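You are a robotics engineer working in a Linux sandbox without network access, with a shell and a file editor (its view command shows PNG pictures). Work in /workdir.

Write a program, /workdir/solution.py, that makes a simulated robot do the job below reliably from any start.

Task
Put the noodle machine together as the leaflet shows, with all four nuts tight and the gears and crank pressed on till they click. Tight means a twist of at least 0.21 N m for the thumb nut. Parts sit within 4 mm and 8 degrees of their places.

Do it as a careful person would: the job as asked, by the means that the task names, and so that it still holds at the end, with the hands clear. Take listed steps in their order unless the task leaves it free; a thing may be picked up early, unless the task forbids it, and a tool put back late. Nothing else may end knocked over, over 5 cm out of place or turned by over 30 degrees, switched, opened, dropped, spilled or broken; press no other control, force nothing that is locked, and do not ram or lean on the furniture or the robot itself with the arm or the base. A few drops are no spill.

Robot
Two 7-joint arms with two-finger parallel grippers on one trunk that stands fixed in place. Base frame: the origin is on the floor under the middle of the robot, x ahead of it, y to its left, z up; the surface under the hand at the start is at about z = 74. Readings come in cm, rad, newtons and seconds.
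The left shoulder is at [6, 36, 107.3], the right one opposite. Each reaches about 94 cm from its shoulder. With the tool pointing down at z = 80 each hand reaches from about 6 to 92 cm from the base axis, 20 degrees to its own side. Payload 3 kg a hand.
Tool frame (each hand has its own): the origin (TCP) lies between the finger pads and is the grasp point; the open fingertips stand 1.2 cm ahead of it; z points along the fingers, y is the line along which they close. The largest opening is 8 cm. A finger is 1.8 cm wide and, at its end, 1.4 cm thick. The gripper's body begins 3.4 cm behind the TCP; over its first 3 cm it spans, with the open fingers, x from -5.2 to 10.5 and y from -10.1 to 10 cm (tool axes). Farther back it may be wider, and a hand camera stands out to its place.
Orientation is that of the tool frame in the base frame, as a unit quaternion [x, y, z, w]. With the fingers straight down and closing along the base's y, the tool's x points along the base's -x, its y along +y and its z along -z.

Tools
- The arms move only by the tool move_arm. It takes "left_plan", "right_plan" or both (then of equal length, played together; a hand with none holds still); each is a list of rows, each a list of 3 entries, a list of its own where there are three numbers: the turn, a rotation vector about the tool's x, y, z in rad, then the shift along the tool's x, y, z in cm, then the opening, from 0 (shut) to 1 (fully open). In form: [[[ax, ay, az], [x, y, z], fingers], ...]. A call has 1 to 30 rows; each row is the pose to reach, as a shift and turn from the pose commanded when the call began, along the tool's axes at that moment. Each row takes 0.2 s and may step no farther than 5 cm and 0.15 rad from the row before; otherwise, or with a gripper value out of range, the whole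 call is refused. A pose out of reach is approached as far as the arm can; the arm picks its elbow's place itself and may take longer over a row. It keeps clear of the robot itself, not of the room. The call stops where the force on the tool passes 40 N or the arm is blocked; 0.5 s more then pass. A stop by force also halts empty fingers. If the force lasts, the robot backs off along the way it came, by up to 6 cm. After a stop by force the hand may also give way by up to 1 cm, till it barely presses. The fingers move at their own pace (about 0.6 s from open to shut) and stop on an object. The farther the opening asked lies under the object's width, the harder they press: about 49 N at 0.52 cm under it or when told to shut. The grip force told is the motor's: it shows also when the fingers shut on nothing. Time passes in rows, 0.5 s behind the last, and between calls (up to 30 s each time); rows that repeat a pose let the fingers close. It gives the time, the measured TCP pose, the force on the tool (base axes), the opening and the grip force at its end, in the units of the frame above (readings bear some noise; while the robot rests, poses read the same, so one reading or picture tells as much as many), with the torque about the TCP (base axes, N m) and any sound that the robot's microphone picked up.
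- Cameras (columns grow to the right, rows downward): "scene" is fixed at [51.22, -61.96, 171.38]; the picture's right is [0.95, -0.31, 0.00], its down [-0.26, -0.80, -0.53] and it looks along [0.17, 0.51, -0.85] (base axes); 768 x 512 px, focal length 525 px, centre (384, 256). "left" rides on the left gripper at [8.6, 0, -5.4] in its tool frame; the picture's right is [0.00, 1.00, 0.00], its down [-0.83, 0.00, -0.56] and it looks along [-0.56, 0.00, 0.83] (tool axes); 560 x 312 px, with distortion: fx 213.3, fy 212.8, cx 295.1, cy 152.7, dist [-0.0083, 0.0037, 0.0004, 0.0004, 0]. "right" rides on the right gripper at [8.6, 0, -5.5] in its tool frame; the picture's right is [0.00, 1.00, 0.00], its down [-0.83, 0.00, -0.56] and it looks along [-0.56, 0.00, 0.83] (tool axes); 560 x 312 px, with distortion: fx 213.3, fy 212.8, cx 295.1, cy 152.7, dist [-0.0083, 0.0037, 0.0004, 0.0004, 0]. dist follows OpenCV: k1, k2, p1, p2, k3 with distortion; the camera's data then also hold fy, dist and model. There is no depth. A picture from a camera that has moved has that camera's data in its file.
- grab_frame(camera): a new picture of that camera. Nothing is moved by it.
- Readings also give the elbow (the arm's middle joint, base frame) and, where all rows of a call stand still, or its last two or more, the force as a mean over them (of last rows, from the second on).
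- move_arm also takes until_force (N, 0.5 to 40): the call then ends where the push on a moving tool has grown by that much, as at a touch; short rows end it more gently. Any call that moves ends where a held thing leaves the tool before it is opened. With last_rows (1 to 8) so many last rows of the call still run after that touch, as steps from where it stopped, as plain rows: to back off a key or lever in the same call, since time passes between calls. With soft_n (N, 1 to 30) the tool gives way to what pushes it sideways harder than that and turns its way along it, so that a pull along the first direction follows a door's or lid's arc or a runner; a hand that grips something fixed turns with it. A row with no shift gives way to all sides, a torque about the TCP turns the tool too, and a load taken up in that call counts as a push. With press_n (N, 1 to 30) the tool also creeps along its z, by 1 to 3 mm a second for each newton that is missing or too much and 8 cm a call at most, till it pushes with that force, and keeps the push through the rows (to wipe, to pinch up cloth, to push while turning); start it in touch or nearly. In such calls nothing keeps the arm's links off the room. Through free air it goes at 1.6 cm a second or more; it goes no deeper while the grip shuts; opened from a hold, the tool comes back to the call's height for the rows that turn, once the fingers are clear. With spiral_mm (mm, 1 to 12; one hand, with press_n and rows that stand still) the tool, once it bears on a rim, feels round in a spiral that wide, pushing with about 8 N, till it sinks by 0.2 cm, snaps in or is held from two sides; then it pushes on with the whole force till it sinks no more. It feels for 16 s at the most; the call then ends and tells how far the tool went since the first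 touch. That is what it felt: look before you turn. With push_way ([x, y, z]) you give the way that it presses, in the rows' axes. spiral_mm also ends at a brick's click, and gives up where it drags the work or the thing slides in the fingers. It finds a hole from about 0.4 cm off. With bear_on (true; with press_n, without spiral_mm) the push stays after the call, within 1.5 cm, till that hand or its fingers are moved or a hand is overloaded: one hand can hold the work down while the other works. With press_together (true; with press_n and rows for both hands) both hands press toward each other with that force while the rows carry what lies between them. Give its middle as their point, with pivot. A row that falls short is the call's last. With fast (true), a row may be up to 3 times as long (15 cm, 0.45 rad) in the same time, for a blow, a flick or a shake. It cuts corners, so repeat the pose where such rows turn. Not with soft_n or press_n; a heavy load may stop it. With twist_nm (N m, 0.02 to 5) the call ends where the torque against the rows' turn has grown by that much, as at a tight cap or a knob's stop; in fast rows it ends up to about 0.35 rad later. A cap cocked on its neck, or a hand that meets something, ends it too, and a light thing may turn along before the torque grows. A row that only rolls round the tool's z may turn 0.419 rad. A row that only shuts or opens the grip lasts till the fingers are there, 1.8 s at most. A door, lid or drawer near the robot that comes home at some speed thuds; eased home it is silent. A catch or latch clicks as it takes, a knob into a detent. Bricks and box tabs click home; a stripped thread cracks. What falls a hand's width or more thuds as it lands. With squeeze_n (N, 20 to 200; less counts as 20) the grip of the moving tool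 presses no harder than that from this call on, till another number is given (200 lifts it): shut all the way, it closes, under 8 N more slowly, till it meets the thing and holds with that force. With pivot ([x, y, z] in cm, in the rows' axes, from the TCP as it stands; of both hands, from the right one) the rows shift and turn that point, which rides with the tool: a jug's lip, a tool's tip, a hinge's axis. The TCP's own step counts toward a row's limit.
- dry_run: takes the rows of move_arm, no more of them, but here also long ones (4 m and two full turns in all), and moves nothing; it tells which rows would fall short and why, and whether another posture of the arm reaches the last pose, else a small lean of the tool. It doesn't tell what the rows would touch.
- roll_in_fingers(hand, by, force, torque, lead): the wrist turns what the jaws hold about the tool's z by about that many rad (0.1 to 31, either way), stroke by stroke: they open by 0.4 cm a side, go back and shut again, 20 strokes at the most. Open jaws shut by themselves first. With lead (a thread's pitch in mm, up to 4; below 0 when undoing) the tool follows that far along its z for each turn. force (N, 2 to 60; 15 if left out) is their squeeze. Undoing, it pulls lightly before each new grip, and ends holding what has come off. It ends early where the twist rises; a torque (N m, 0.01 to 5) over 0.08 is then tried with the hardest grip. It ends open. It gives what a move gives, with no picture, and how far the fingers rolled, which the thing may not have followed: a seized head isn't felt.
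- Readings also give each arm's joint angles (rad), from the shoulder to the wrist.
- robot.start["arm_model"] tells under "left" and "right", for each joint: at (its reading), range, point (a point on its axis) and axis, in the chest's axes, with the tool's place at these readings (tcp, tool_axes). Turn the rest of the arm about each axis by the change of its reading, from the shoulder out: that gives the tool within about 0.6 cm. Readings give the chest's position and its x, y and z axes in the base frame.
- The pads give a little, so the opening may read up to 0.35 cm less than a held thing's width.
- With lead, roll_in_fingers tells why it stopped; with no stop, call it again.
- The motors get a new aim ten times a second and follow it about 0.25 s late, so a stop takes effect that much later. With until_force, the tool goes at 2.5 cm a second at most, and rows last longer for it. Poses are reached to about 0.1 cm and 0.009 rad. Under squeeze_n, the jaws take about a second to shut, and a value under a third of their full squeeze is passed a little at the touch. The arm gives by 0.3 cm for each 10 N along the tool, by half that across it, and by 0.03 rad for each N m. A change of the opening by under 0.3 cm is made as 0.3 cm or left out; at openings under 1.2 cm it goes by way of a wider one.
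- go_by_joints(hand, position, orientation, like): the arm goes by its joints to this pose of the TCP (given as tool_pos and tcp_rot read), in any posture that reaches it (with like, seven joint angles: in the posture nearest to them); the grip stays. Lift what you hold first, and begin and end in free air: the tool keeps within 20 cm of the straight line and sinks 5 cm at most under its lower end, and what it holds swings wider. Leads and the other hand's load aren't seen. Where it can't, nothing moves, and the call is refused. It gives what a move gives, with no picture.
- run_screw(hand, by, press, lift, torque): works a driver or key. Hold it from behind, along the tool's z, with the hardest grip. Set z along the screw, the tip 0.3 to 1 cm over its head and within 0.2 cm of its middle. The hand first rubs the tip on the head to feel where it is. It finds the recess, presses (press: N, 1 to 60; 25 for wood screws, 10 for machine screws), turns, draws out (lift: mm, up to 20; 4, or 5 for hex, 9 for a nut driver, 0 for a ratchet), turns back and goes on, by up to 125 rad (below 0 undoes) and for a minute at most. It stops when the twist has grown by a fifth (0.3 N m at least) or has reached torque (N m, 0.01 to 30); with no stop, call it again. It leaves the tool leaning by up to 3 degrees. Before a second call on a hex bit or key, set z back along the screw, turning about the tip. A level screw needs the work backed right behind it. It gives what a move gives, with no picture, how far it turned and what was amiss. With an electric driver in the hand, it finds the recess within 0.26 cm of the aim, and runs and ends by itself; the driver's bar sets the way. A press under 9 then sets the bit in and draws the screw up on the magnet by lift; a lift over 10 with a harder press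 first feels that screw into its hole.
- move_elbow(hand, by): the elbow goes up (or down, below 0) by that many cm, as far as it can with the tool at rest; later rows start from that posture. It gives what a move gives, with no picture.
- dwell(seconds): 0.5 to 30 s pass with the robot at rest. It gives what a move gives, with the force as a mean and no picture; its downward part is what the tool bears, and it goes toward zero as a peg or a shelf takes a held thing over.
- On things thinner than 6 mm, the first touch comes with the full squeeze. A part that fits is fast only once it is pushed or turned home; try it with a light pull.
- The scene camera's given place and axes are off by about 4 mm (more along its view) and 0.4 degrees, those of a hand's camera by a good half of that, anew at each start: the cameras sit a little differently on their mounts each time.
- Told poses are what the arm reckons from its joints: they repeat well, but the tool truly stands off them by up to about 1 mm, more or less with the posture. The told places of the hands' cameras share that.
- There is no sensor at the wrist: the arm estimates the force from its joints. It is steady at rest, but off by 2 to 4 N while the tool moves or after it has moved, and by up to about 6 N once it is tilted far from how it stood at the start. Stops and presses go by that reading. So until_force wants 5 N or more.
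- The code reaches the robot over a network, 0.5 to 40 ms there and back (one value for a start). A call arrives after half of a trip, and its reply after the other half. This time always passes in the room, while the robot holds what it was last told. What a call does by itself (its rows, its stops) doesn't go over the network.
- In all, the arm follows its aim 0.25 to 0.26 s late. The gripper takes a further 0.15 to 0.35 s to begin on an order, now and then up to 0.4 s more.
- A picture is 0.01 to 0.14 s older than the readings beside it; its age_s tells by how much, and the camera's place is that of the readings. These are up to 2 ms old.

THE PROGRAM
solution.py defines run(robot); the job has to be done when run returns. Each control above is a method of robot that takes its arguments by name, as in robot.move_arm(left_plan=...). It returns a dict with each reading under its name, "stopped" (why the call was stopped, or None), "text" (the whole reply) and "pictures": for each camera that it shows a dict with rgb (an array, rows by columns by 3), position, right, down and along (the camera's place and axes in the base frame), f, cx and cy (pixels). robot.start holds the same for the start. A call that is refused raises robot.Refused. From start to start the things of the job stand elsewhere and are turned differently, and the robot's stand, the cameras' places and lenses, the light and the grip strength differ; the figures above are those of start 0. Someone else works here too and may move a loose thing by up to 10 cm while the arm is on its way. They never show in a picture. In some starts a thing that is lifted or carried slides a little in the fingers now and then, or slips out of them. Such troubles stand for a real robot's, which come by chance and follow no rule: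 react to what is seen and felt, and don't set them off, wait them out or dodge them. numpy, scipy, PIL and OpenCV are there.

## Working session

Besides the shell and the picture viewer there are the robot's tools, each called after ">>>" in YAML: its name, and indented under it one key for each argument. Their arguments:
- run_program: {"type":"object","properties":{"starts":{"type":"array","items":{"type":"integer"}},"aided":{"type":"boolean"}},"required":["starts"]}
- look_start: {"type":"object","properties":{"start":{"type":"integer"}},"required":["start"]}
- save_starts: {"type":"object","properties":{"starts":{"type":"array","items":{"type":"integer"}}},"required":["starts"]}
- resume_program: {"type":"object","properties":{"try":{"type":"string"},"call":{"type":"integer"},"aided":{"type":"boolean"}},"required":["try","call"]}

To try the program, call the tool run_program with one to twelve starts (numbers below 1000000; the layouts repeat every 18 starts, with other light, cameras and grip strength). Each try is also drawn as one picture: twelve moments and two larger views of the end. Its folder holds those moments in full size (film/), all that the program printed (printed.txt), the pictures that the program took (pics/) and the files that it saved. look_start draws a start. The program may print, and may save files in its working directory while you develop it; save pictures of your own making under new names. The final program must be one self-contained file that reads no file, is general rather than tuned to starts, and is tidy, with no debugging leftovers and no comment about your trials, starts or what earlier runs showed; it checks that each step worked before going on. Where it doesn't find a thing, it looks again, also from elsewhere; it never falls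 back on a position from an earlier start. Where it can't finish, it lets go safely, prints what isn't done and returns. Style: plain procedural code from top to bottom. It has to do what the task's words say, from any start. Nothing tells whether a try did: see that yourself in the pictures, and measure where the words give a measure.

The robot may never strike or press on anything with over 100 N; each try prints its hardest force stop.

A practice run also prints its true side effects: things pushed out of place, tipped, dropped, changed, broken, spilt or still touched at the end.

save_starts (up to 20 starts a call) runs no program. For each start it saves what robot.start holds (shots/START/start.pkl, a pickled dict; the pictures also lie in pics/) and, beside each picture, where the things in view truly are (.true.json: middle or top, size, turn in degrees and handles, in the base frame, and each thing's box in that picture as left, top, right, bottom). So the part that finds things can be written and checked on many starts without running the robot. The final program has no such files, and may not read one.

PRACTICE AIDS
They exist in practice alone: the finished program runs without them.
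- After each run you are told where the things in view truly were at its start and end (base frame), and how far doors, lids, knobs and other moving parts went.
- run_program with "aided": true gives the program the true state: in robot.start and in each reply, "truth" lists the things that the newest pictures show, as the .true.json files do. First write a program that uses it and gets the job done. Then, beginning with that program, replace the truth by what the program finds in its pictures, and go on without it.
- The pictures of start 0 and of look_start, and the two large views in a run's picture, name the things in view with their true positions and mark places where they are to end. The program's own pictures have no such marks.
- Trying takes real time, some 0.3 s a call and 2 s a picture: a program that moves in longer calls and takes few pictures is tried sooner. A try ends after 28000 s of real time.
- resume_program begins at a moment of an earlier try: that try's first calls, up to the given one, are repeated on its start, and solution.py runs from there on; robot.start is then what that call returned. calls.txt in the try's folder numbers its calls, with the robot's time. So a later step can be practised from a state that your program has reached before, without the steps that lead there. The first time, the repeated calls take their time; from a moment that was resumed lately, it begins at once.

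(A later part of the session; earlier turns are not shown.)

```bash
cd /workdir/dev; cat src/10_geometry.py src/20_models.py
```

```text
"""Put the noodle machine together.

Every part is modelled as a few boxes and rods. The hand cameras find the parts by colour and
fit the models to their edges. Each part is then picked, measured in the fingers, felt into its
seat and looked at again. Lengths are in cm and angles in degrees; poses are 4 x 4 matrices.
"""
import re
from collections import Counter
from itertools import chain, islice

import cv2
import numpy as np
from scipy.ndimage import maximum_filter1d
from scipy.spatial.transform import Rotation


# ------------------------------------------------------------------ poses

def pose(position=(0, 0, 0), rotation=np.eye(3)):
    T = np.eye(4)
    T[:3, :3], T[:3, 3] = rotation, position
    return T


def shift(x=0, y=0, z=0):
    return pose((x, y, z))


def spin(axis, degrees):
    return pose(rotation=Rotation.from_euler(axis, degrees, degrees=True).as_matrix())


def nudge(step):
    """The pose for a shift and a rotation vector in rad, given as six numbers."""
    return pose(step[:3], Rotation.from_rotvec(step[3:]).as_matrix())


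def rotvec(T):
    return Rotation.from_matrix(T[:3, :3]).as_rotvec()


def inverse(T):
    return pose(-T[:3, :3].T @ T[:3, 3], T[:3, :3].T)


def apply(T, points):
    return np.asarray(points, float) @ T[:3, :3].T + T[:3, 3]


def unit(v):
    return v / np.maximum(np.linalg.norm(v, axis=-1, keepdims=True), 1e-9)


def apart(A, B):
    """Distance and angle between two poses."""
    return np.linalg.norm(A[:3, 3] - B[:3, 3]), np.degrees(np.linalg.norm(rotvec(inverse(A) @ B)))


def lattice(*axes):
    return np.stack(np.meshgrid(*axes, indexing='ij'), -1).reshape(-1, len(axes))


# ------------------------------------------------------------------ solids
# A solid is a row of 16 numbers: centre, rotation, half sizes, and 1 for a rod along its z.

def box(x, y, z):
    low, high = np.sort([x, y, z], axis=1).T
    return np.r_[(low + high) / 2, np.eye(3).ravel(), (high - low) / 2, 0]


def rod(radius, z, x=0, y=0):
    return np.r_[x, y, np.mean(z), np.eye(3).ravel(), radius, radius, np.ptp(z) / 2, 1]


def span(half, middle=0):
    return middle - half, middle + half


def moved(T, solids):
    solids = np.array(solids, ndmin=2)
    solids[:, :3] = apply(T, solids[:, :3])
    solids[:, 3:12] = (T[:3, :3] @ solids[:, 3:12].reshape(-1, 3, 3)).reshape(-1, 9)
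    return solids


def place_of(solid):
    return pose(solid[:3], solid[3:12].reshape(3, 3))


def seen_from(solids, points):
    """The points in the own axes of each solid."""
    return (points[None] - solids[:, None, :3]) @ solids[:, 3:12].reshape(-1, 3, 3)


def distance(solids, points):
    """Signed distance of each point from the nearest solid."""
    local = seen_from(solids, points)
    out = np.abs(local) - solids[:, None, 12:15]
    rods = solids[:, 15] > 0
    out[rods, :, 0] = np.hypot(local[rods, :, 0], local[rods, :, 1]) - solids[rods, 12:13]
    out[rods, :, 1] = -99
    return (np.linalg.norm(np.maximum(out, 0), axis=2) + np.minimum(out.max(2), 0)).min(0)


def hidden(solids, eye, points, grow):
    """Which points the solids, grown by a margin, hide from the eye."""
    start = seen_from(solids, eye[None])
    ray = seen_from(solids, points) - start + 1e-9
    half = solids[:, None, 12:15] + grow
    a, b = (-half - start) / ray, (half - start) / ray
    near, far = np.minimum(a, b).max(2), np.maximum(a, b).min(2)
    rods = solids[:, 15] > 0
    start, ray = start[rods, :, :2], ray[rods, :, :2]
    A, B = (ray * ray).sum(2), (ray * start).sum(2)
    root = np.sqrt(np.maximum(B * B - A * ((start * start).sum(2) - half[rods, :, 0] ** 2), 0))
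    near[rods] = np.maximum(near[rods], (-B - root) / A)
    far[rods] = np.minimum(far[rods], (-B + root) / A)
    return ((near < far) & (near < 1) & (far > 0)).any(0)


def skin(solids, spacing):
    """Points all over the surface of the solids."""
    points = []
    for solid in solids:
        p = lattice(*[np.linspace(-1, 1, int(2 * half / spacing) + 2) for half in solid[12:15]])
        p = p[np.abs(p).max(1) == 1]
        if solid[15]:
            p[:, :2] = unit(p[:, :2]) * np.abs(p[:, :2]).max(1, keepdims=True)
        points.append(apply(place_of(solid), p * solid[12:15]))
    points = np.vstack(points)
    return points[distance(solids, points) > -0.01]


# ------------------------------------------------------------------ edges
# An edge sample is a row of 6 numbers: a point and the direction of the edge there.

def line(start, end, spacing=0.3):
    start, end = np.array(start, float), np.array(end, float)
    count = max(1, int(np.linalg.norm(end - start) / spacing))
    steps = np.arange(1, count + 1)[:, None] / (count + 1)
    return np.c_[start + steps * (end - start), np.tile(unit(end - start), (count, 1))]


def ring(radius, z, x=0, y=0):
    angles = np.linspace(0, 2 * np.pi, int(8 + 14 * radius), endpoint=False)
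    c, s = np.cos(angles), np.sin(angles)
    return np.c_[x + radius * c, y + radius * s, z + 0 * c, -s, c, 0 * c]


def moved_edges(T, edges):
    return np.c_[apply(T, edges[:, :3]), edges[:, 3:] @ T[:3, :3].T]


def sharp_edges(solids):
    """The edges of the solids that stand free of the other solids."""
    found = []
    for index, solid in enumerate(solids):
        half = solid[12:15]
        if solid[15]:
            edges = [ring(half[0], z) for z in span(half[2])]
        else:
            corners = lattice(*[(-1, 1)] * 3)
            edges = [line(a * half, b * half) for a in corners for b in corners
                     if (a != b).sum() == 1 and a.sum() < b.sum()]
        edges = moved_edges(place_of(solid), np.vstack(edges))
        if len(solids) > 1:
            edges = edges[distance(np.delete(solids, index, 0), edges[:, :3]) > 0.03]
        found.append(edges)
    return np.vstack(found)


def outline(model, eye):
    """The edges of a model, with the flanks of its rods as they show from the eye."""
    edges = [model['edges']]
    for solid in model['rods']:
        radius, half = solid[12], solid[14]
        x, y, _ = apply(inverse(place_of(solid)), eye)
        for side in (-1, 1):
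            angle = np.arctan2(y, x) + side * np.arccos(radius / max(np.hypot(x, y), radius))
            at = radius * np.cos(angle), radius * np.sin(angle)
            edges.append(moved_edges(place_of(solid), line((*at, -half), (*at, half))))
    return np.vstack(edges)


# ------------------------------------------------------------------ the things

SIDES = (-1, 1)
DOWN = spin('y', 180)                    # the tool points down, its camera toward the robot
SLOTS = (-6.67, -2.96, 1.59, 6.19)       # along the frame, from the front
WALL, STUD = 7.49, 9.31                  # the studs stand at (+-STUD, +-WALL) of the frame
LYING = spin('x', 90)                    # a roller's z, its long end, points to the right
ROUND = [spin('z', angle) for angle in range(0, 360, 15)]
TWO_WAYS = [np.eye(4), spin('z', 180)]


def resting(surface, tip):
    """The pose of a part that stands on the origin, tipped in a given way."""
    points = apply(tip, surface)
    return pose(-np.r_[points.mean(0)[:2], points[:, 2].min()]) @ tip


def make_model(colour, solids, grasps, pinches=(), holes=(), plain=(), turns=(np.eye(4),),
               tips=(np.eye(4),), raised=0):
    """A part. Its plain solids show neither its colour nor sharp edges, and its turns leave it the
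    same. Its tips are the ways in which it can lie on the table; it is laid out in the first of
    them, raised on a rest or not. Its grasps seat it, its pinches serve when it has fallen."""
    coloured = np.array(solids)
    solids = np.vstack([coloured, *plain])
    surface = skin(solids, 0.45)
    rests = [resting(surface, tip) for tip in tips]
    return dict(colour=colour, coloured=coloured, solids=solids, skin=surface, turns=turns,
                edges=np.vstack([sharp_edges(coloured), *holes]), rods=coloured[coloured[:, 15] > 0],
                upright=rests[0], rests=[shift(z=raised) @ rests[0]] * (raised > 0) + rests,
                grasps=sorted(grasps, key=lambda grasp: grasp['cost']),
                pinches=sorted(pinches, key=lambda grasp: grasp['cost']))


def make_grasp(point, width, yaw=0, lean=0, cost=0, seats=True):
    """The tool's pose on a part. A positive lean lowers the camera's side of the hand.
    A grasp that does not seat the part serves only to shift it on the table."""
    return dict(tool=pose(point) @ spin('z', yaw) @ spin('y', -lean) @ DOWN, width=width,
                cost=cost + abs(lean) / 30, seats=seats)


def make_pinches(point, width, turn=np.eye(4)):
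    """Grasps from all round the line through a point that runs along the y of a turn."""
    return [dict(tool=pose(point) @ turn @ spin('y', angle) @ way @ shift(z=-back), width=width,
                 cost=1 + back, seats=False)
            for angle in range(0, 360, 15) for way in TWO_WAYS for back in (0, 0.45, 0.85)]


def frame_model():
    """The frame's corners are chamfered, so only the edges that show true are listed."""
    ends = [-10.68] + [x + side * 0.65 for x in SLOTS for side in SIDES] + [10.68]
    solids = [box((-11.57, 15.0), span(9.83), (0, 0.5)), box((11.02, 14.3), span(5.45), (0, 9.74)),
              box((-10.8, -9.8), span(6.9), (0, 4))]
    lines = [((x, -y, z), (x, y, z)) for x, y, z in
             ((-11.57, 9.8, 0.5), (15.0, 9.8, 0.5), (11.02, 5.45, 9.74), (14.3, 5.45, 9.74))]
    rods = []
    for side in SIDES:
        wall = span(0.68, side * WALL)
        solids.append(box(span(10.68), wall, (0, 6.89)))
        rods += [rod(0.294, (11.1, 13.6), x, side * WALL) for x in span(STUD)]
        rods.append(rod(0.383, (9.74, 11.05), 12.6, side * 3.5))
        solids += [rod(0.294, (10.9, 14), x, side * WALL) for x in span(STUD)]
        solids.append(rod(0.383, (9.74, 11.25), 12.6, side * 3.5))
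        lines += [((-11, side * 9.83, 0.5), (14.5, side * 9.83, 0.5)),
                  ((11.02, side * 5.45, 9.74), (14.3, side * 5.45, 9.74))]
        lines += [((x, side * 8.17, 1.5), (x, side * 8.17, 6.89)) for x in span(10.68)]
        lines += [((x - 0.65, y, 6.89), (x + 0.65, y, 6.89)) for x in SLOTS for y in wall]
        lines += [((x, y, 6.89), (x, y, 10.65)) for x in ends for y in wall]
        for a, b in zip(ends[::2], ends[1::2]):
            solids.append(box((a, b), wall, (6.8, 10.9)))
            lines += [((a + 0.25, y, 10.9), (b - 0.25, y, 10.9)) for y in span(0.57, side * WALL)]
    edges = [line(start, end, 0.45) for start, end in lines]
    edges += [ring(0.385, 11.25, 12.6, y) for y in span(3.5)]
    return dict(colour='green', solids=np.array(solids), edges=np.vstack(edges), rods=rods,
                skin=skin(np.array(solids), 0.5))


def roller_model(colour, radius, long_end, cradle):
    solids = [rod(radius, span(6.52)), rod(0.585, (-8.68, -6.52)), rod(0.585, (6.52, long_end))]
    grasps = [make_grasp((0, -y * np.sign(yaw), 0.4), 2 * radius, yaw, cost=y + (yaw > 0))
              for yaw in (-90, 90) for y in (0, 0.5, 1)]
    for grasp in grasps:
        grasp['tool'] = inverse(LYING) @ grasp['tool']
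    return make_model(colour, solids, grasps, turns=[spin('z', a) for a in range(-35, 36, 5)],
                      tips=[LYING], raised=cradle - radius)


def keeper_model(colour, half, legs):
    solids = [box(span(half), span(1.02), (2.08, 3.68))]
    solids += [box(span(0.59, x), span(0.61), (0, 2.08)) for x in span(legs)]
    leans = (0, 10, -10, 20, -20, 30, -30, -40)
    grasps = [make_grasp((x, 0, 3.25 + 0.008 * abs(lean)), 2.04, 0, lean, cost=abs(x) / 2)
              for x in (0, -1.4, 1.4) for lean in leans]
    grasps += [make_grasp((0, 0, 3.1), 2 * half, 90, lean, cost=1, seats=False) for lean in leans]
    pinches = make_pinches((0, 0, 2.88), 2 * half, spin('z', 90)) + make_pinches((1.4, 0, 2.88), 2.04)
    return make_model(colour, solids, grasps, pinches, turns=TWO_WAYS,
                      tips=[np.eye(4), LYING, spin('x', 180), spin('y', 90)])


def strap_model():
    grasps = [make_grasp((x, 0, height + 0.012 * abs(lean)), 1.8, 0, lean, cost=height - 1)
              for x in span(0.67) for height in (1.0, 1.3) for lean in (0, 8, -8)]
    pinches = [pinch for x in span(5) for pinch in make_pinches((x, 0, 0.4), 0.8, LYING)]
    return make_model('black', [box(span(10.57), span(0.9), (0, 0.8))], grasps, pinches, turns=TWO_WAYS,
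                      holes=[ring(0.38, 0.8, x) for x in span(STUD)], tips=[np.eye(4), LYING], raised=1.2)


def nut_model():
    grasps = [make_grasp((0, 0, 1.7), 2.8, 0, lean, cost=abs(lean) / 3) for lean in (0, -3, 3)]
    grasps += [make_grasp((0, 0, 1.7 + 0.004 * abs(lean)), 2.8, 0, lean, seats=False)
               for lean in (10, -10, 20, -20, -30, -40)]
    return make_model('grey', [rod(1.41, (0.6, 1.6)), rod(0.71, (0, 0.6))], grasps,
                      make_pinches((0, 0, 1.1), 2.8), holes=[ring(0.34, 1.6), ring(0.34, 0)],
                      turns=ROUND, tips=[spin('x', tip) for tip in (0, 41, 90, 180)])


def hub_grasps(height, yaws=(0,)):
    """Leaning grasps keep the wrist off the table once the hub's axis lies level."""
    return [make_grasp((0, 0, height + 0.01 * abs(lean)), 2.1, yaw, lean, abs(yaw) / 60, lean > 0)
            for yaw in yaws for lean in (0, 10, 15, 20, 25, 30, -10, -20, -30, -40)]


def gear_model(colour, radius):
    askew = 180 - np.degrees(np.arctan2(1.38, radius - 0.95))
    return make_model(colour, [rod(1.03, (0.8, 2.18)), rod(radius, (0, 0.8))], hub_grasps(2.2),
                      make_pinches((0, 0, 0.4), 2 * radius + 0.1), holes=[ring(0.63, 2.18), ring(0.63, 0)],
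                      turns=ROUND, tips=[spin('x', tip) for tip in (0, 90, askew, 180)])


def crank_model():
    pinches = make_pinches((5.1, 0, 4), 1.84, spin('z', 90)) + make_pinches((2.7, 0, 0.25), 0.5, LYING)
    return make_model('green', [rod(1.08, (0, 1.68)), box((0, 5.8), span(0.8), (0, 0.5))],
                      hub_grasps(1.8, (0, 15, -15, 30, -30)), pinches, holes=[ring(0.64, 1.68), ring(0.64, 0)],
                      plain=[rod(0.92, (0.5, 6.2), 5.1)], tips=[spin('x', tip) for tip in (0, 90, -90)])


def chute_model():
    solids = [box(span(3.6), span(5.62), (0, 0.35))]
    solids += [box(span(3.6), span(0.19, y), (0, 2.38)) for y in span(5.81)]
    grasps = [make_grasp((x, -5.81, 2.3), 0.38, yaw, lean, cost=abs(x) / 2) for x in (0, -1, 1)
              for yaw in (0, 180) for lean in (0, 8, -8, 16, -16, 24, -24, -32, -40)]
    return make_model('grey', solids, grasps, make_pinches((0, 0, 0.18), 7.2, spin('z', 90)), turns=TWO_WAYS,
                      holes=[ring(0.46, z, 0, y) for y in span(3.5) for z in (0, 0.35)],
                      tips=[np.eye(4), spin('x', 180)])


FRAME = frame_model()
MODELS = {
    'drive roller': roller_model('grey', 2.19, 12.75, 3.0),
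    'smooth roller': roller_model('grey', 2.19, 10.5, 3.0),
    'grooved roller': roller_model('gold', 1.77, 10.5, 2.6),
    'short keeper': keeper_model('gold', 2.85, 1.857),
    'long keeper': keeper_model('grey', 3.27, 2.316),
    'strap': strap_model(),
    'nut': nut_model(),
    'red gear': gear_model('red', 2.3),
    'black gear': gear_model('black', 2.3),
    'small gear': gear_model('grey', 1.75),
    'crank': crank_model(),
    'chute': chute_model(),
}


def axle(slot, out=0):
    return shift(SLOTS[slot], 0, 7.5) @ LYING @ shift(z=out)


# The leaflet's steps: the part, its seat in the frame and the way out of it to free air.
UP, RIGHT = np.array([0, 0, 1.0]), np.array([0, -1.0, 0])
STEPS = (
    [(kind, axle(slot), 4.0 * UP) for kind, slot in (
        ('drive roller', 3), ('smooth roller', 2), ('grooved roller', 1), ('grooved roller', 0))] +
    [(kind, shift(x, y, 8.17), 2.7 * UP) for y in (WALL, -WALL)
     for kind, x in (('short keeper', np.mean(SLOTS[:2])), ('long keeper', np.mean(SLOTS[2:])))] +
    [('strap', shift(0, y, 11.85), 2.15 * UP) for y in span(WALL)] +
    [('nut', shift(x, y, 12.65), 1.35 * UP) for y in (WALL, -WALL) for x in (STUD, -STUD)] +
    [('red gear', axle(3, 8.25), 4.65 * RIGHT), ('black gear', axle(2, 8.25), 2.45 * RIGHT),
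     ('small gear', axle(1, 8.25), 2.45 * RIGHT), ('small gear', axle(0, 8.25), 2.45 * RIGHT),
     ('crank', axle(3, 10.7) @ spin('z', -90), 2.2 * RIGHT),
     ('chute', shift(12.6, 0, 9.95), 1.3 * UP)])


# ------------------------------------------------------------------ the robot's hand

PLAY = 1.0              # the fingers open this much wider than a part to take it
RELEASE = 0.5           # and this much to let it go in its seat
SHOULDERS = {'left': np.array([6, 36, 107.3]), 'right': np.array([6, -36, 107.3])}
LENS = pose(rotation=np.array([[0, -0.8271, -0.5621], [1, 0, 0], [0, -0.5621, 0.8271]]))
CAMERAS = {'left': shift(8.585, 0, -5.5) @ LENS, 'right': shift(8.565, 0, -5.4) @ LENS}
HAND = np.array([
    box(span(2.1), span(10.1), (-10.8, -3.4)), box((-5.2, 0), span(1.8), (-8.1, -4.5)),
    box((7.6, 11.4), span(1.3), (-8.3, -5)), box((0, 8.3), span(1), (-10, -7)),
    rod(3.2, (-10.8, -7)), rod(4.6, (-16, -10.8)), rod(6, (-28, -16)),
    box((0, 7), (-7, 0), (-15, -11.3))])


def fingers(opening):
    one = [box(span(0.9), (0, 1.4), (-0.7, 1.2)), box(span(0.9), (0.9, 2.7), (-3.4, -2.2)),
           *moved(shift(0, 1.4, 0) @ spin('x', 32), box(span(0.9), (-1.0, 0), (-2.7, 0)))]
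    return np.vstack([moved(turn @ shift(y=opening / 2), one) for turn in TWO_WAYS])


def whole_hand(width):
    """The hand with the room that its fingers need to take a thing of that width."""
    return np.vstack([HAND, fingers(width), fingers(width + PLAY)])


def finger_model():
    """The edges that the hand's camera sees on the wide open fingers."""
    ends = [((0.9, 4.2, 0.964), (0.9, 5.3, 0.964)), ((0.9, 4.92, -0.59), (0.9, 4.92, 0.96)),
            ((0.9, 5.411, -0.49), (0.9, 5.411, 0.96)), ((-0.748, 4.05, -0.586), (-0.748, 4.75, -0.586)),
            ((-0.9, 4.767, -0.586), (0.9, 4.767, -0.586)), ((0.9, 5.348, -0.3), (0.9, 6.199, -1.5)),
            ((-0.9, 4.658, -0.3), (-0.9, 5.271, -1.5))]
    edges = np.vstack([line(start, end, 0.17) for start, end in ends])
    return dict(edges=np.vstack([edges, edges * [1, -1, 1, 1, -1, 1]]), rods=[])


FINGERS = finger_model()
```

```bash
cd /workdir/dev; cat src/30_vision.py
```

```text
# ------------------------------------------------------------------ pictures

# Colours, balanced on the white fingers: log(red / green), log(green / blue), and how far off.
COLOURS = {'grey': (0, 0, 0.2), 'black': (0, -0.04, 0.22), 'gold': (0.29, 0.85, 0.27),
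           'green': (-0.42, 0.25, 0.32), 'red': (1.1, 0.2, 0.55)}


def sample(image, uv):
    flat = np.reshape(uv, (-1, 2)).astype(np.float32)
    padded = np.vstack([flat, np.zeros((1024 - len(flat) % 1024, 2), np.float32)])
    values = cv2.remap(image, padded.reshape(-1, 1024, 2), None, cv2.INTER_LINEAR)
    return values.reshape(len(padded), -1)[:len(flat)].reshape(uv.shape[:-1] + image.shape[2:])


def project(picture, points):
    """Pixels of points given in the camera's axes, and whether they lie in the picture."""
    depth = np.maximum(points[:, 2], 0.5)
    x, y = points[:, 0] / depth, points[:, 1] / depth
    k1, k2, p1, p2 = picture['dist'][:4]
    r2 = np.minimum(x * x + y * y, 4)
    k = 1 + k1 * r2 + k2 * r2 * r2
    uv = np.c_[x * k + 2 * p1 * x * y + p2 * (r2 + 2 * x * x),
               y * k + 2 * p2 * x * y + p1 * (r2 + 2 * y * y)] * picture['focal'] + picture['centre']
    size = np.array(picture['image'].shape[1::-1])
    return uv, (depth > 3) & (uv > 4).all(1) & (uv < size - 5).all(1)


def camera(picture):
    return picture['tool'] @ picture['lens']['mount']


def make_picture(shot, position, opening, lens):
    """The camera's axes are told more finely than the tool's, so they give the tool's turn.
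    The lens holds the camera's mount and its white, which its first picture sets."""
    axes = Rotation.from_matrix(np.c_[shot['right'], shot['down'], shot['along']]).as_matrix()
    picture = dict(tool=pose(position, axes @ LENS[:3, :3].T), lens=lens, opening=opening,
                   image=shot['rgb'].astype(np.float32), dist=shot['dist'],
                   focal=0.9965 * np.array([shot['f'], shot['fy']]),
                   centre=np.array([shot['cx'], shot['cy']]) - 0.5)
    if 'white' not in lens:
        spots = [(0.9, side * (opening / 2 + 1.5 + 0.1 * k), -1.2 - 0.2 * k)
                 for side in SIDES for k in range(5)]
        uv, _ = project(picture, apply(inverse(lens['mount']), spots))
        lens['white'] = np.median(sample(cv2.blur(picture['image'], (3, 3)), uv), 0)
    picture['image'] *= 170 / lens['white']
    return picture


def colour_map(picture, colour):
    """From 0 to 1, how much each pixel has that colour."""
    if colour not in picture:
        level = np.log((cv2.GaussianBlur(picture['image'], (0, 0), 0.7) + 4) / 174)
        u, v, reach = COLOURS[colour]
        off = np.hypot(level[..., 0] - level[..., 1] - u, level[..., 1] - level[..., 2] - v)
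        share = np.clip(2.5 - 2.5 * off / reach, 0, 1)
        dark = np.clip(-4 * (level.max(2) + 1), 0, 1)
        picture[colour] = share * {'black': dark, 'grey': 1 - dark}.get(colour, 1)
    return picture[colour]


# ------------------------------------------------------------------ fitting models to edges

def find_steps(image, uv, tangents, reach):
    """Across each edge sample: the offset in pixels of the likeliest colour step, and its height."""
    normals = tangents[:, ::-1] * [-1, 1]
    across = np.arange(-reach - 1.5, reach + 1.6, 0.5)
    grid = (uv[:, None, None] + across[:, None, None] * normals[:, None, None]
            + np.array([[-1.2], [0], [1.2]]) * tangents[:, None, None])
    cut = sample(image, grid).mean(2)
    step = np.linalg.norm(cut[:, 4:] + cut[:, 3:-1] - cut[:, 1:-3] - cut[:, :-4], axis=2) / 2
    before, peak, after, across = step[:, :-2], step[:, 1:-1], step[:, 2:], across[3:-3]
    peak = np.where((peak >= before) & (peak >= after), peak, 0)
    best = np.arange(len(uv)), (np.sqrt(peak) * np.exp(-0.8 * (across / reach) ** 2)).argmax(1)
    bend = np.minimum(before[best] - 2 * peak[best] + after[best], -1e-3)
    offsets = across[best[1]] + np.clip(0.25 * (before[best] - after[best]) / bend, -0.25, 0.25)
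    return normals, offsets, peak[best]


def match(picture, model, T, reach, blockers):
    """Compare the visible edges of a model at T with a picture. For each sample: its point, the
    gradient of its pixel across the edge, the offset seen there and a weight."""
    eye = camera(picture)
    edges = moved_edges(T, outline(model, apply(inverse(T), eye[:3, 3])))
    seen = moved_edges(inverse(eye), edges)
    uv, visible = project(picture, seen[:, :3])
    tangents = (project(picture, seen[:, :3] + 0.01 * seen[:, 3:])[0] - uv) * 100
    visible &= np.linalg.norm(tangents, axis=1) > 2
    if 'solids' in model:
        blockers = np.vstack([moved(picture['tool'], fingers(picture['opening'])), *blockers])
        for solids, grow in ((moved(T, model['solids']), -0.03), (blockers, 0.06)):
            visible[visible] = ~hidden(solids, eye[:3, 3], edges[visible, :3], grow)
    if not visible.any():
        return np.zeros((0, 8))
    seen = seen[visible, :3]
    normals, offsets, heights = find_steps(picture['image'], uv[visible], unit(tangents[visible]), reach)
    gradients = np.c_[normals, -(normals * seen[:, :2]).sum(1) / seen[:, 2]] / seen[:, 2:]
    return np.c_[edges[visible, :3], picture['focal'][0] * gradients @ eye[:3, :3].T,
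                 offsets, np.clip((heights - 5) / 15, 0, 1)]


def leverage(matches, axes):
    """How the matched edges move in the picture as the model is nudged in the given axes."""
    gradients = matches[:, 3:6] @ axes[:3, :3]
    return np.c_[gradients, np.cross(apply(inverse(axes), matches[:, :3]), gradients)]


def solve(levers, matches, reach, total, spread):
    """One robust least squares step; the total so far is held to zero within its spread."""
    stiffness, step = 1 / np.square(spread), 0 * total
    offsets, weights = matches[:, 6], matches[:, 7]
    for _ in range(5):
        trust = weights / (1 + ((offsets - levers @ step) / (0.3 * reach)) ** 2)
        step = np.linalg.solve(levers.T @ (levers * trust[:, None]) + np.diag(stiffness),
                               levers.T @ (trust * offsets) - stiffness * total)
    return step


def support(matches):
    """The share of the edge samples that the pictures bear out."""
    return np.mean(matches[:, 7] * np.exp(-(matches[:, 6] / 1.1) ** 2)) if len(matches) else 0.0


def fit(model, T, pictures, spread, blockers=(), axes=None, reaches=(6, 4, 3, 2, 2)):
    """Refine the pose of a model. The spread tells how far it may be off along and about the
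    axes. Returns the pose and the share of its visible edges that the pictures bear out."""
    axes = pose(T[:3, 3]) if axes is None else axes
    start, total = inverse(axes) @ T, np.zeros(6)
    spread = np.r_[spread[:3], np.radians(spread[3:])] / 3
    for reach in reaches:
        matches = np.vstack([match(picture, model, T, reach, blockers) for picture in pictures])
        if len(matches) < 15:
            return T, 0.0
        total += solve(leverage(matches, axes @ nudge(total)), matches, reach, total, spread)
        T = axes @ nudge(total) @ start
    return T, support(matches)


# ------------------------------------------------------------------ searching

CELL = 0.4


def plan_view(model, rest):
    """Points on the coloured top of a resting model, and points just beside it."""
    low, high = np.percentile(apply(rest, model['skin']), (0, 100), axis=0)
    axes = [np.arange(a, b, 0.3) for a, b in zip(low - (1.2, 1.2, 0), high + (1.3, 1.3, 0.1))]
    points = lattice(*axes).reshape(-1, len(axes[2]), 3)
    gaps = distance(moved(rest, model['solids']), points.reshape(-1, 3)).reshape(len(points), -1)
    nearest = gaps <= np.maximum(gaps.min(1, keepdims=True) + 0.01, 0)
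    tops = points[np.arange(len(points)), (nearest * points[..., 2]).argmax(1)]
    on_top = tops[distance(moved(rest, model['coloured']), tops) <= 0]
    beside = tops[(gaps.min(1) > 0.45) & (gaps.min(1) < 0.9)]
    return [p[np.linspace(0, len(p) - 1, 70).astype(int)] for p in (on_top, beside)]


def free_of(picture, solids):
    """1 where the solids leave the picture free."""
    free = np.ones(picture['image'].shape[:2], np.float32)
    for solid in solids:
        uv, _ = project(picture, apply(inverse(camera(picture)), skin(solid[None], 1)))
        cv2.fillConvexPoly(free, cv2.convexHull(uv.astype(np.int32)), 0)
    return cv2.erode(free, np.ones((5, 5)))


def colour_share(pictures, colour, points):
    """For each point, the mean share of a colour in the pictures that show it."""
    total, views = np.zeros(len(points)), np.full(len(points), 0.05)
    for picture in pictures:
        if 'open' not in picture:
            picture['open'] = free_of(picture, moved(picture['tool'], fingers(picture['opening'])))
        uv, visible = project(picture, apply(inverse(camera(picture)), points))
        visible &= sample(picture['open'], uv) > 0.9
        total += visible * sample(colour_map(picture, colour), uv)
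        views += visible
    return total / views


def guesses(model, rests, pictures, area, table, blockers, count, alike=180):
    """The likeliest resting poses of a model in an area (x0, y0, x1, y1), going by colour alone.
    Two guesses at one place are turned against each other by more than the angle alike."""
    margin = int(np.abs(model['skin']).max() / CELL) + 8
    size = np.ceil(np.subtract(area[2:], area[:2]) / CELL).astype(int)
    corner = np.array([area[0] - CELL * margin, area[1] - CELL * margin, table])
    counts = (*(size + 2 * margin), 17)
    volume = colour_share(pictures, model['colour'], corner + CELL * lattice(*map(np.arange, counts)))
    volume = volume.reshape(counts).astype(np.float32)
    poses, scores = [], []
    for rest in rests:
        on_top, beside = plan_view(model, rest)
        repeats = len(model['turns']) if abs(rest[2, 2]) > 0.99 else 1
        for yaw in np.arange(0, 360 / repeats, 180 / margin if repeats < 3 else 360):
            score = np.zeros(size, np.float32)
            for points, weight in ((on_top, 1), (beside, -0.7)):
                cells = np.round(apply(spin('z', yaw), points) / CELL + (margin, margin, 0))
                for i, j, k in cells.astype(int):
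                    score += weight / len(points) * volume[i:i + size[0], j:j + size[1], min(k, 16)]
            poses.append(spin('z', yaw) @ rest)
            scores.append(score)
    scores, turns, found = np.array(scores), np.array(poses)[:, :3, :3], []
    blockers = np.vstack(blockers)
    while len(found) < count and scores.max() > 0.25:
        which, i, j = np.unravel_index(scores.argmax(), scores.shape)
        T = shift(area[0] + CELL * i, area[1] + CELL * j, table) @ poses[which]
        points = apply(T, model['skin'][::len(model['skin']) // 30])
        if any(hidden(blockers, camera(picture)[:3, 3], points, 0.3).mean() < 0.5 for picture in pictures):
            found.append((T, scores[which, i, j]))
        like = (turns * turns[which]).sum((1, 2)) > 0.999 + 2 * np.cos(np.radians(alike))
        scores[like, max(i - 5, 0):i + 6, max(j - 5, 0):j + 6] = 0
    return found


def best_place(pictures, colour, points, weights, around, reach, step, yaws):
    """The place and yaw near a pose where the weighted points gather most of a colour."""
    offsets, found = np.arange(-reach, reach + 0.1, step), []
    places = around[:3, 3] + lattice(offsets, offsets, [0])
    for yaw in yaws:
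        turned = spin('z', yaw) @ pose(rotation=around[:3, :3])
        shares = colour_share(pictures, colour, (places[:, None] + apply(turned, points)).reshape(-1, 3))
        scores = shares.reshape(len(places), -1) @ weights
        found.append((scores.max(), pose(places[scores.argmax()]) @ turned))
    return max(found, key=lambda entry: entry[0])[1]


def guess_frame(pictures, around):
    """Where the frame roughly stands: first by its green patch, then by the rim of that patch."""
    inside = lattice(np.arange(-10, 15, 3), np.arange(-9, 10, 3), [0.5])
    outside = np.vstack([lattice(np.arange(-10, 15, 3), span(11), [0]),
                         lattice(span(14.5, 1.7), np.arange(-9, 10, 3), [0])])
    weights = np.r_[np.full(len(inside), 1 / len(inside)), np.full(len(outside), -1 / len(outside))]
    T = best_place(pictures, 'green', np.vstack([inside, outside]), weights, around,
                   24, 1.5, np.arange(-30, 31, 7.5))
    for picture in pictures:
        green = cv2.GaussianBlur(colour_map(picture, 'green'), (0, 0), 1.5)
        picture['rim'] = np.hypot(*np.gradient(green))
    edges = FRAME['edges'][::4, :3]
    for reach, step, yaws in ((4, 0.5, np.arange(-12, 13, 3)), (0.6, 0.15, np.arange(-3, 4))):
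        T = best_place(pictures, 'rim', edges, np.ones(len(edges)), T, reach, step, yaws)
    return T


def calibrate(pictures, frame):
    """Fit a camera's mount to the edges of its own fingers and, together with the pose of the
    frame, to the edges of the frame. Returns that pose and how well the pictures bear it out."""
    lens, total = pictures[0]['lens'], np.zeros(12)
    spread = np.r_[0.25, 0.25, 0.25, np.radians([0.26] * 3), 1, 1, 0.3, 0.001, 0.001, 0.05]
    still = dict(pictures[0], image=np.mean([picture['image'] for picture in pictures], 0))
    for reach in (4, 3, 3, 2, 2, 1.5, 1.5):
        T = frame @ nudge(total[6:])
        matches = [match(still, FINGERS, still['tool'], reach, ()) * ([1] * 7 + [3])]
        levers = [np.c_[-leverage(matches[0], camera(still)), np.zeros((len(matches[0]), 6))]]
        for picture in pictures:
            matches.append(match(picture, FRAME, T, reach, ()))
            levers.append(np.c_[-leverage(matches[-1], camera(picture)), leverage(matches[-1], T)])
        step = solve(np.vstack(levers), np.vstack(matches), reach, total, spread)
        lens['mount'], total = lens['mount'] @ nudge(step[:6]), total + step
    return frame @ nudge(total[6:]), support(np.vstack(matches[1:]))


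def find_mount(pictures):
    """A first estimate of a camera's mount, from its fingers in the mean of its pictures."""
    still = dict(pictures[0], image=np.mean([picture['image'] for picture in pictures], 0))
    fits = [fit(FINGERS, still['tool'] @ pose(offset), [still], (1, 1, 1, 0.3, 0.3, 0.3),
                axes=camera(still)) for offset in lattice(*[(-0.3, 0, 0.3)] * 3)]
    return inverse(max(fits, key=lambda entry: entry[1])[0]) @ camera(still)


def has_roller_ends(model, T, pictures):
    """From 0 to 1, whether a roller's body and axle end where the model's do."""
    low, high = model['skin'][:, 2].min(), model['skin'][:, 2].max()
    heights = (low + 0.6, high - 0.6, low - 0.9, high + 1.0)
    grey = colour_share(pictures, 'grey', apply(T, [(0, 0, z) for z in heights]))
    crest = apply(T, [(0, 0, z) for z in (-6.1, -5.7, -5.3, 5.3, 5.7, 6.1)]) + 0.9 * model['solids'][0, 12] * UP
    body = colour_share(pictures, model['colour'], crest).reshape(2, 3).mean(1)
    return min(1, 0.3 + grey[:2].min()) * (1 - 0.7 * grey[2:].max()) * min(1, 0.4 + body.min())


def fit_about(model, T, pictures, spread, blockers, offsets, axes=None):
    """Fit a model; if the pictures bear that out poorly, also try from poses round about."""
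    best = fit(model, T, pictures, spread, blockers, axes)
    axes = pose(T[:3, 3]) if axes is None else axes
    for offset in offsets if best[1] < 0.66 else ():
        other = fit(model, axes @ offset @ inverse(axes) @ T, pictures, spread, blockers, axes)
        if other[1] > best[1] + 0.03:
            best = other
    return best


AROUND = [spin('z', angle) @ shift(0.7) @ spin('z', -angle) for angle in range(0, 360, 60)]


RESTING = (1.5, 1.5, 0.06, 0.5, 0.5, 20)      # how far a guess at a part may be off
LEANING = (1.5, 1.5, 1.0, 12, 12, 20)         # and how far if it may lean on something


def sightings(kind, pictures, area, table, blockers, count):
    """Poses at which parts of a kind seem to be laid out in an area, each with its merit."""
    model, found = MODELS[kind], []
    likely = guesses(model, model['rests'][:1], pictures, area, table, blockers, 2 * count + 3)
    for T, score in likely:
        offsets = AROUND if score > 0.88 * likely[:count][-1][1] else ()
        T, merit = fit_about(model, T, pictures, RESTING, blockers, offsets)
        found.append((merit, kind, T))
        if 'roller' in kind:
            flips = [T @ shift(z=along) @ spin('y', 180) for along in (0, model['skin'][:, 2].max() - 8.68)]
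            fits = [(T, merit)] + [fit(model, flip, pictures, RESTING, blockers) for flip in flips]
            found[-1:] = [(merit * has_roller_ends(model, T, pictures), kind, T) for T, merit in fits]
    return found


def identify(kind, pictures, area, table, blockers):
    """Poses at which a part seems to lie in a small area, each with its merit. It may lie
    whichever way up or, if nothing else fits well, lean on something."""
    model = MODELS[kind]
    fits = [fit(model, T, pictures, RESTING, blockers)
            for T, _ in guesses(model, model['rests'], pictures, area, table, blockers, 24, 25)]
    if all(merit < 0.6 for _, merit in fits):
        slants = [resting(model['skin'], spin(axis, angle) @ model['upright'])
                  for axis in ('x' if model['turns'] is ROUND else 'xy') for angle in (-20, 20, 45, 70, 110, 135, 160)]
        fits += [(T, merit - 0.05) for T, merit in (
            fit(model, T, pictures, LEANING, blockers)
            for T, _ in guesses(model, slants, pictures, area, table, blockers, 40, 25))]
    for T, _ in sorted(fits, key=lambda entry: -entry[1])[:4]:
        T, merit = fit_about(model, T, pictures, LEANING, blockers, AROUND)
        fits.append((T, merit - 0.05))
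    return [(merit * (has_roller_ends(model, T, pictures) if 'roller' in kind else 1), kind, T)
            for T, merit in fits]


def overlap(model, T, other, other_T):
    gaps = distance(moved(other_T, other['solids']), apply(T, model['skin'][::3]))
    return gaps.min() < -0.35 or np.mean(gaps < 0.1) > 0.5
```

```bash
cd /workdir/dev; cat src/40_planning.py
```

```text
# ------------------------------------------------------------------ what is known

STATE = {}      # the robot, its last readings, the frame's pose, the hand at work and its load
HANDS = {}      # per hand: its lens, the frame's pose as it sees it, and the opening asked
PARTS = []      # each: kind, model, pose T (None while lost or held), and whether it is fitted


def table():
    return STATE['frame'][2, 3]


def others(part):
    """The frame and every other part whose place is known, as models with poses."""
    return [(FRAME, STATE['frame'])] + [(other['model'], other['T']) for other in PARTS
                                        if other is not part and other['T'] is not None]


def blockers(part):
    return [moved(T, model['solids']) for model, T in others(part)]


def obstacles(part):
    points = np.vstack([apply(T, model['skin']) for model, T in others(part)])
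    return points[points[:, 2] > table() + 0.3]


def middle_of(model, T):
    return apply(T, model['skin'].mean(0))


# ------------------------------------------------------------------ reach and room

STANDOFF = 7            # a part is looked at from this far back along the tool
WRIST = 20.7            # and this far back lies the wrist
HAND_SKIN = skin(HAND, 1.2)


def slack(hand, T):
    """How much farther the arm could stretch at a pose of the tool."""
    wrist = T[:3, 3] - WRIST * T[:3, 2] - SHOULDERS[hand]
    along = wrist @ T[:3, 2]
    return 71.9 - np.hypot(along, np.linalg.norm(wrist - along * T[:3, 2]) - 8.8)


def attitude(hand, T):
    """The tool's tilt from straight down (x, y) and its yaw, in rad and without a jump within the
    wrist's range, and how far that yaw lies from the middle of the range."""
    tilt = unit(np.array([T[1, 2], -T[0, 2], 0])) * np.arccos(np.clip(-T[2, 2], -1, 1))
    level = nudge(np.r_[0, 0, 0, -tilt]) @ T @ DOWN
    out = unit((T[:3, 3] - SHOULDERS[hand])[:2])
    middle = np.arctan2(out[1], out[0]) + (0.785 if hand == 'right' else -0.785) - 0.7 * tilt[:2] @ out
    off = (np.arctan2(level[1, 0], level[0, 0]) - middle + np.pi) % (2 * np.pi) - np.pi
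    return np.r_[tilt[:2], middle + off], off


def gap(solids, T, points):
    """The room, up to 2 cm, between solids at a pose and the table or any of the points."""
    solids = moved(T, solids)
    reach = (np.abs(solids[:, 3:12].reshape(-1, 3, 3)) * solids[:, None, 12:15]).sum(2)
    rods = solids[:, 15] > 0
    slope = np.abs(solids[rods, 11])
    reach[rods, 2] = solids[rods, 14] * slope + solids[rods, 12] * np.sqrt(1 - np.minimum(slope, 1) ** 2)
    low, high = (solids[:, :3] - reach).min(0), (solids[:, :3] + reach).max(0)
    if low[2] < table():
        return low[2] - table()
    points = points[points[:, 2] > low[2] - 2]
    points = points[((points > low - 2) & (points < high + 2)).all(1)]
    return min(2, low[2] - table(), distance(solids, points).min(initial=2))


def strain(hand, T):
    """What a pose of the tool costs the arm; endless where it is out of reach."""
    if T[2, 2] > 0.05 or T[2, 3] - WRIST * T[2, 2] < table() + 10.5:
        return np.inf
    spare = slack(hand, T)
    if spare < 0.15 or slack(hand, T @ shift(z=-STANDOFF)) < -0.4:
        return np.inf
    turn, off = attitude(hand, T)
    return max(0, 1 - spare) + 0.3 * np.hypot(*turn[:2]) + 0.1 * off ** 2 if abs(off) < 2.75 else np.inf


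def crowding(T, width, points, place):
    """What it costs that the hand comes close to things on its way in; endless where it hits."""
    tips = np.vstack([fingers(width), fingers(width + (RELEASE if 'way' in place else PLAY))])
    way, cost = place.get('way', -STANDOFF * T[:3, 2]), 0
    for back in (0, 0.35, 0.7, 1):
        for solids, least, ample in ((tips, 0.03, 0.3), (HAND, 0.2, 1.2)):
            room = gap(solids, pose(back * way) @ T, points)
            if room < least:
                return np.inf
            cost = max(cost, 3 * max(0, 1 - room / ample) ** 2)
    return cost


# ------------------------------------------------------------------ planning a carry
# A place is a dict with the part's pose T there; a seat also has its way out.
# A carry tells the part, the hand, the grasp, the tool's poses to take and to leave it, and the goal.

def best_hold(hand, part, grasp, place, points):
    """The cheapest pose of the tool that holds the part at a place with a grasp, and its cost.
    It is kept with the place, since that is tried with many others. A grasp with which
    something has gone wrong costs more."""
    if (hand, id(grasp)) not in place:
        options = [(pose(drop * UP) @ place['T'] @ turn @ grasp['tool'], drop)
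                   for turn in place.get('turns', part['model']['turns']) for drop in place.get('drops', [0])]
        costs = [strain(hand, T) + 1.5 * drop if abs(T[2, 1]) < 0.6 or 'way' in place else np.inf
                 for T, drop in options]
        best = np.inf, None
        for index in np.argsort(costs):
            if costs[index] < best[0]:
                cost = costs[index] + crowding(options[index][0], grasp['width'], points, place)
                best = (cost, options[index][0]) if cost < best[0] else best
        place[hand, id(grasp)] = best[0] + 0.2 * part['mishaps'][hand, id(grasp)], best[1]
    return place[hand, id(grasp)]


def hands_at(place):
    return [hand for hand in SHOULDERS if np.linalg.norm((place['T'][:3, 3] - SHOULDERS[hand])[:2]) < 94]


def best_carry(part, grasps, start, goal, points, limit=np.inf):
    """The cheapest carry with one hand from one place to another, or None."""
    best = None
    for grasp in grasps:
        for hand in sorted(set(hands_at(start)) & set(hands_at(goal))):
            cost = grasp['cost'] + (0.3 if hand != STATE['hand'] else 0)
            for place in sorted((start, goal), key=lambda place: 'spare' in place):
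                allowed = cost < limit and (grasp['seats'] or 'way' not in goal)
                cost += best_hold(hand, part, grasp, place, points)[0] if allowed else np.inf
            if cost < limit:
                limit = cost
                best = dict(part=part, hand=hand, grasp=grasp, take=start[hand, id(grasp)][1],
                            leave=goal[hand, id(grasp)][1], goal=goal, cost=cost)
    return best


def holds_at(part, grasps, place, points):
    """The ways to hold a part at a place, the cheapest first."""
    holds = [(hand, grasp, *best_hold(hand, part, grasp, place, points))
             for hand in hands_at(place) for grasp in grasps if grasp['seats'] or 'way' not in place]
    return sorted((dict(part=part, hand=hand, grasp=grasp, take=T, leave=T, goal=place, cost=cost + grasp['cost'])
                   for hand, grasp, cost, T in holds if cost < np.inf), key=lambda hold: hold['cost'])


def hands_fit(giver_width, taker_width, taker):
    """Whether two hands keep clear of each other as they meet and part; the taker's pose is
    given in the giver's axes."""
    tips = skin(whole_hand(taker_width)[len(HAND):], 0.4)
    for T in (taker, taker @ shift(z=-2), shift(z=2) @ taker):
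        for points, least in ((HAND_SKIN, 0.7), (tips, 0.3)):
            if distance(whole_hand(giver_width), apply(T, points)).min() < least:
                return False
    return True


def meetings(carry, points):
    """Poses beside the frame for the hand that gives a part, at which the other can take it."""
    giver, taker, solids = carry['giver'], carry['taker'], whole_hand(8)
    side = np.sign(SHOULDERS[giver['hand']][1])
    spot = STATE['frame'][:3, 3] + (-7, 19 * np.sign(giver['take'][1, 3] - STATE['frame'][1, 3]), 0)
    for height in range(16, 32, 3):
        options = [pose(spot + height * UP) @ spin('x', -side * tilt) @ DOWN @ spin('z', roll)
                   for tilt in (90, 75, 60, 45) for roll in range(0, 360, 15)]
        options = [(strain(giver['hand'], T) + strain(carry['hand'], T @ taker) + abs((T @ taker)[0, 2]), T)
                   for T in options if side * (T @ taker)[1, 2] > 0.5]
        for cost, T in sorted(options, key=lambda option: option[0])[:8]:
            if cost < 2.5 and all(gap(solids, at @ shift(z=back), points) > 1.4
                                  for at in (T, T @ taker) for back in (0, -STANDOFF)):
                yield T


def best_hand_over(part, start, goals, points):
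    """A carry in which one hand, the giver, picks the part up and the other takes it from the far
    side. The taker's pose is told in the giver's axes."""
    model, seconds, options = part['model'], {}, []
    for hold in (hold for goal in goals for hold in holds_at(part, model['grasps'], goal, points)):
        seconds.setdefault((hold['hand'], id(hold['grasp'])), hold)
    for first in holds_at(part, model['pinches'], start, points)[:30]:
        for second in (second for second in seconds.values() if second['hand'] != first['hand']):
            for turn in model['turns'][::len(model['turns']) // 4 or 1]:
                taker = inverse(first['grasp']['tool']) @ turn @ second['grasp']['tool']
                if taker[2, 2] < 0.05:
                    cost = first['cost'] + second['cost'] + 3 + 2 * (1 + taker[2, 2])
                    options.append(dict(second, giver=first, taker=taker, cost=cost))
    for carry in sorted(options, key=lambda carry: carry['cost'])[:300]:
        if hands_fit(carry['giver']['grasp']['width'], carry['grasp']['width'], carry['taker']):
            if any(True for _ in meetings(carry, points)):
                return carry
    return None


def where_it_lies(part, T):
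    """A strap may be taken with the hand leaning across it, for it rolls flat in the pads."""
    place = dict(T=T)
    if part['kind'] == 'strap' and T[2, 2] > 0.7:
        place['turns'] = [turn @ shift(z=0.4) @ spin('x', lean) @ shift(z=-0.4)
                          for turn in TWO_WAYS for lean in range(-20, 21, 2)]
    return place


def spare_places(part, rest, near, points, room=1.5):
    """Free places for the part on the table among the other parts, the nearest to a point first."""
    spots = lattice(np.arange(50, 96, 2.0), np.arange(-60, 61, 2.0))
    spots = spots[[cv2.pointPolygonTest(STATE['bare'], tuple(spot), False) >= 0 for spot in spots]]
    repeats = len(part['model']['turns']) if abs(rest[2, 2]) > 0.99 else 1
    for x, y in sorted(spots, key=lambda spot: np.linalg.norm(spot - near[:2])):
        for yaw in range(0, 360 // repeats, 45):
            T = shift(x, y, table()) @ spin('z', yaw) @ rest
            if gap(part['model']['solids'], shift(z=2) @ T, points + 2 * UP) > room:
                yield dict(where_it_lies(part, T), spare=True)


def cheapest(carries):
    return min(filter(None, carries), key=lambda carry: carry['cost'], default=None)


def plan_by_table(part, start, seat, points, limit):
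    """The first leg of a way to the seat on which the part is set down and taken anew."""
    grasps, best, tried = part['model']['grasps'], None, 0
    if not holds_at(part, grasps, start, points) or not holds_at(part, grasps, seat, points):
        return None
    for spare in islice(spare_places(part, part['model']['upright'], part['T'][:3, 3], points), 1200):
        second = best_carry(part, grasps, spare, seat, points, limit)
        first = second and best_carry(part, grasps, start, spare, points, limit - second['cost'])
        if first:
            limit = first['cost'] + second['cost']
            best = dict(first, cost=limit)
        tried += best is not None
        if tried > 25:
            break
    return best


def plan_rescue(part, start, seat, points):
    """A carry that brings a fallen part upright, or at least to where that can be done."""
    model, handy = part['model'], apply(STATE['frame'], (-9, -19, 0))
    if not holds_at(part, model['pinches'], start, points):
        return None
    spares, goals = list(islice(spare_places(part, model['upright'], handy, points), 240)), [seat]
    for hand in SHOULDERS:
        goals += islice((spare for spare in spares if any(
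            hold['hand'] == hand for hold in holds_at(part, model['grasps'], spare, points))), 6)

    def righting(place):
        return (cheapest(best_carry(part, model['pinches'], place, goal, points) for goal in goals)
                or best_hand_over(part, place, goals, points))

    as_it_lies = resting(model['skin'], pose(rotation=part['T'][:3, :3]))
    roomy = islice(spare_places(part, as_it_lies, handy, points, 1.99), 12)
    shifts = filter(None, (best_carry(part, model['pinches'], start, spare, points) for spare in roomy))
    return righting(start) or next((carry for carry in shifts if righting(carry['goal'])), None)


def plan_clearing(parts):
    """A carry that takes a close neighbour of a hemmed-in part away to a spare place."""
    pairs = [(distance(moved(part['T'], part['model']['solids']), apply(other['T'], other['model']['skin'])).min(), other)
             for part in parts for other in PARTS if other is not part and other['T'] is not None and not other['fitted']]
    for room, other in sorted(pairs, key=lambda pair: pair[0]):
        model, start, points = other['model'], where_it_lies(other, other['T']), obstacles(other)
        if room < 4 and holds_at(other, model['grasps'], start, points):
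            for spare in islice(spare_places(other, model['upright'], other['T'][:3, 3], points), 300):
                far = apart(spare['T'], other['T'])[0] > 10
                carry = far and best_carry(other, model['grasps'], start, spare, points)
                if carry:
                    return carry
    return None


def plan(parts, seat):
    """Choose among like parts and plan the next carry: straight to the seat if that is easy."""
    cases = [(part, where_it_lies(part, part['T']), dict(seat), obstacles(part)) for part in parts]
    best = None
    for part, *case in cases:
        best = best_carry(part, part['model']['grasps'], *case, best['cost'] if best else np.inf) or best
    if best is None or best['cost'] > 6:
        for case in cases:
            best = plan_by_table(*case, best['cost'] if best else np.inf) or best
    return best or cheapest(plan_rescue(*case) for case in cases)


def seat_of(kind, T, way):
    """A roller may be let go a little over its seat, where the fingers have more room."""
    seat = dict(T=STATE['frame'] @ T, way=STATE['frame'][:3, :3] @ (way + 1.2 * unit(way)))
    if 'roller' in kind:
        seat['drops'] = np.arange(0, 2.1, 0.25)
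    return seat
```

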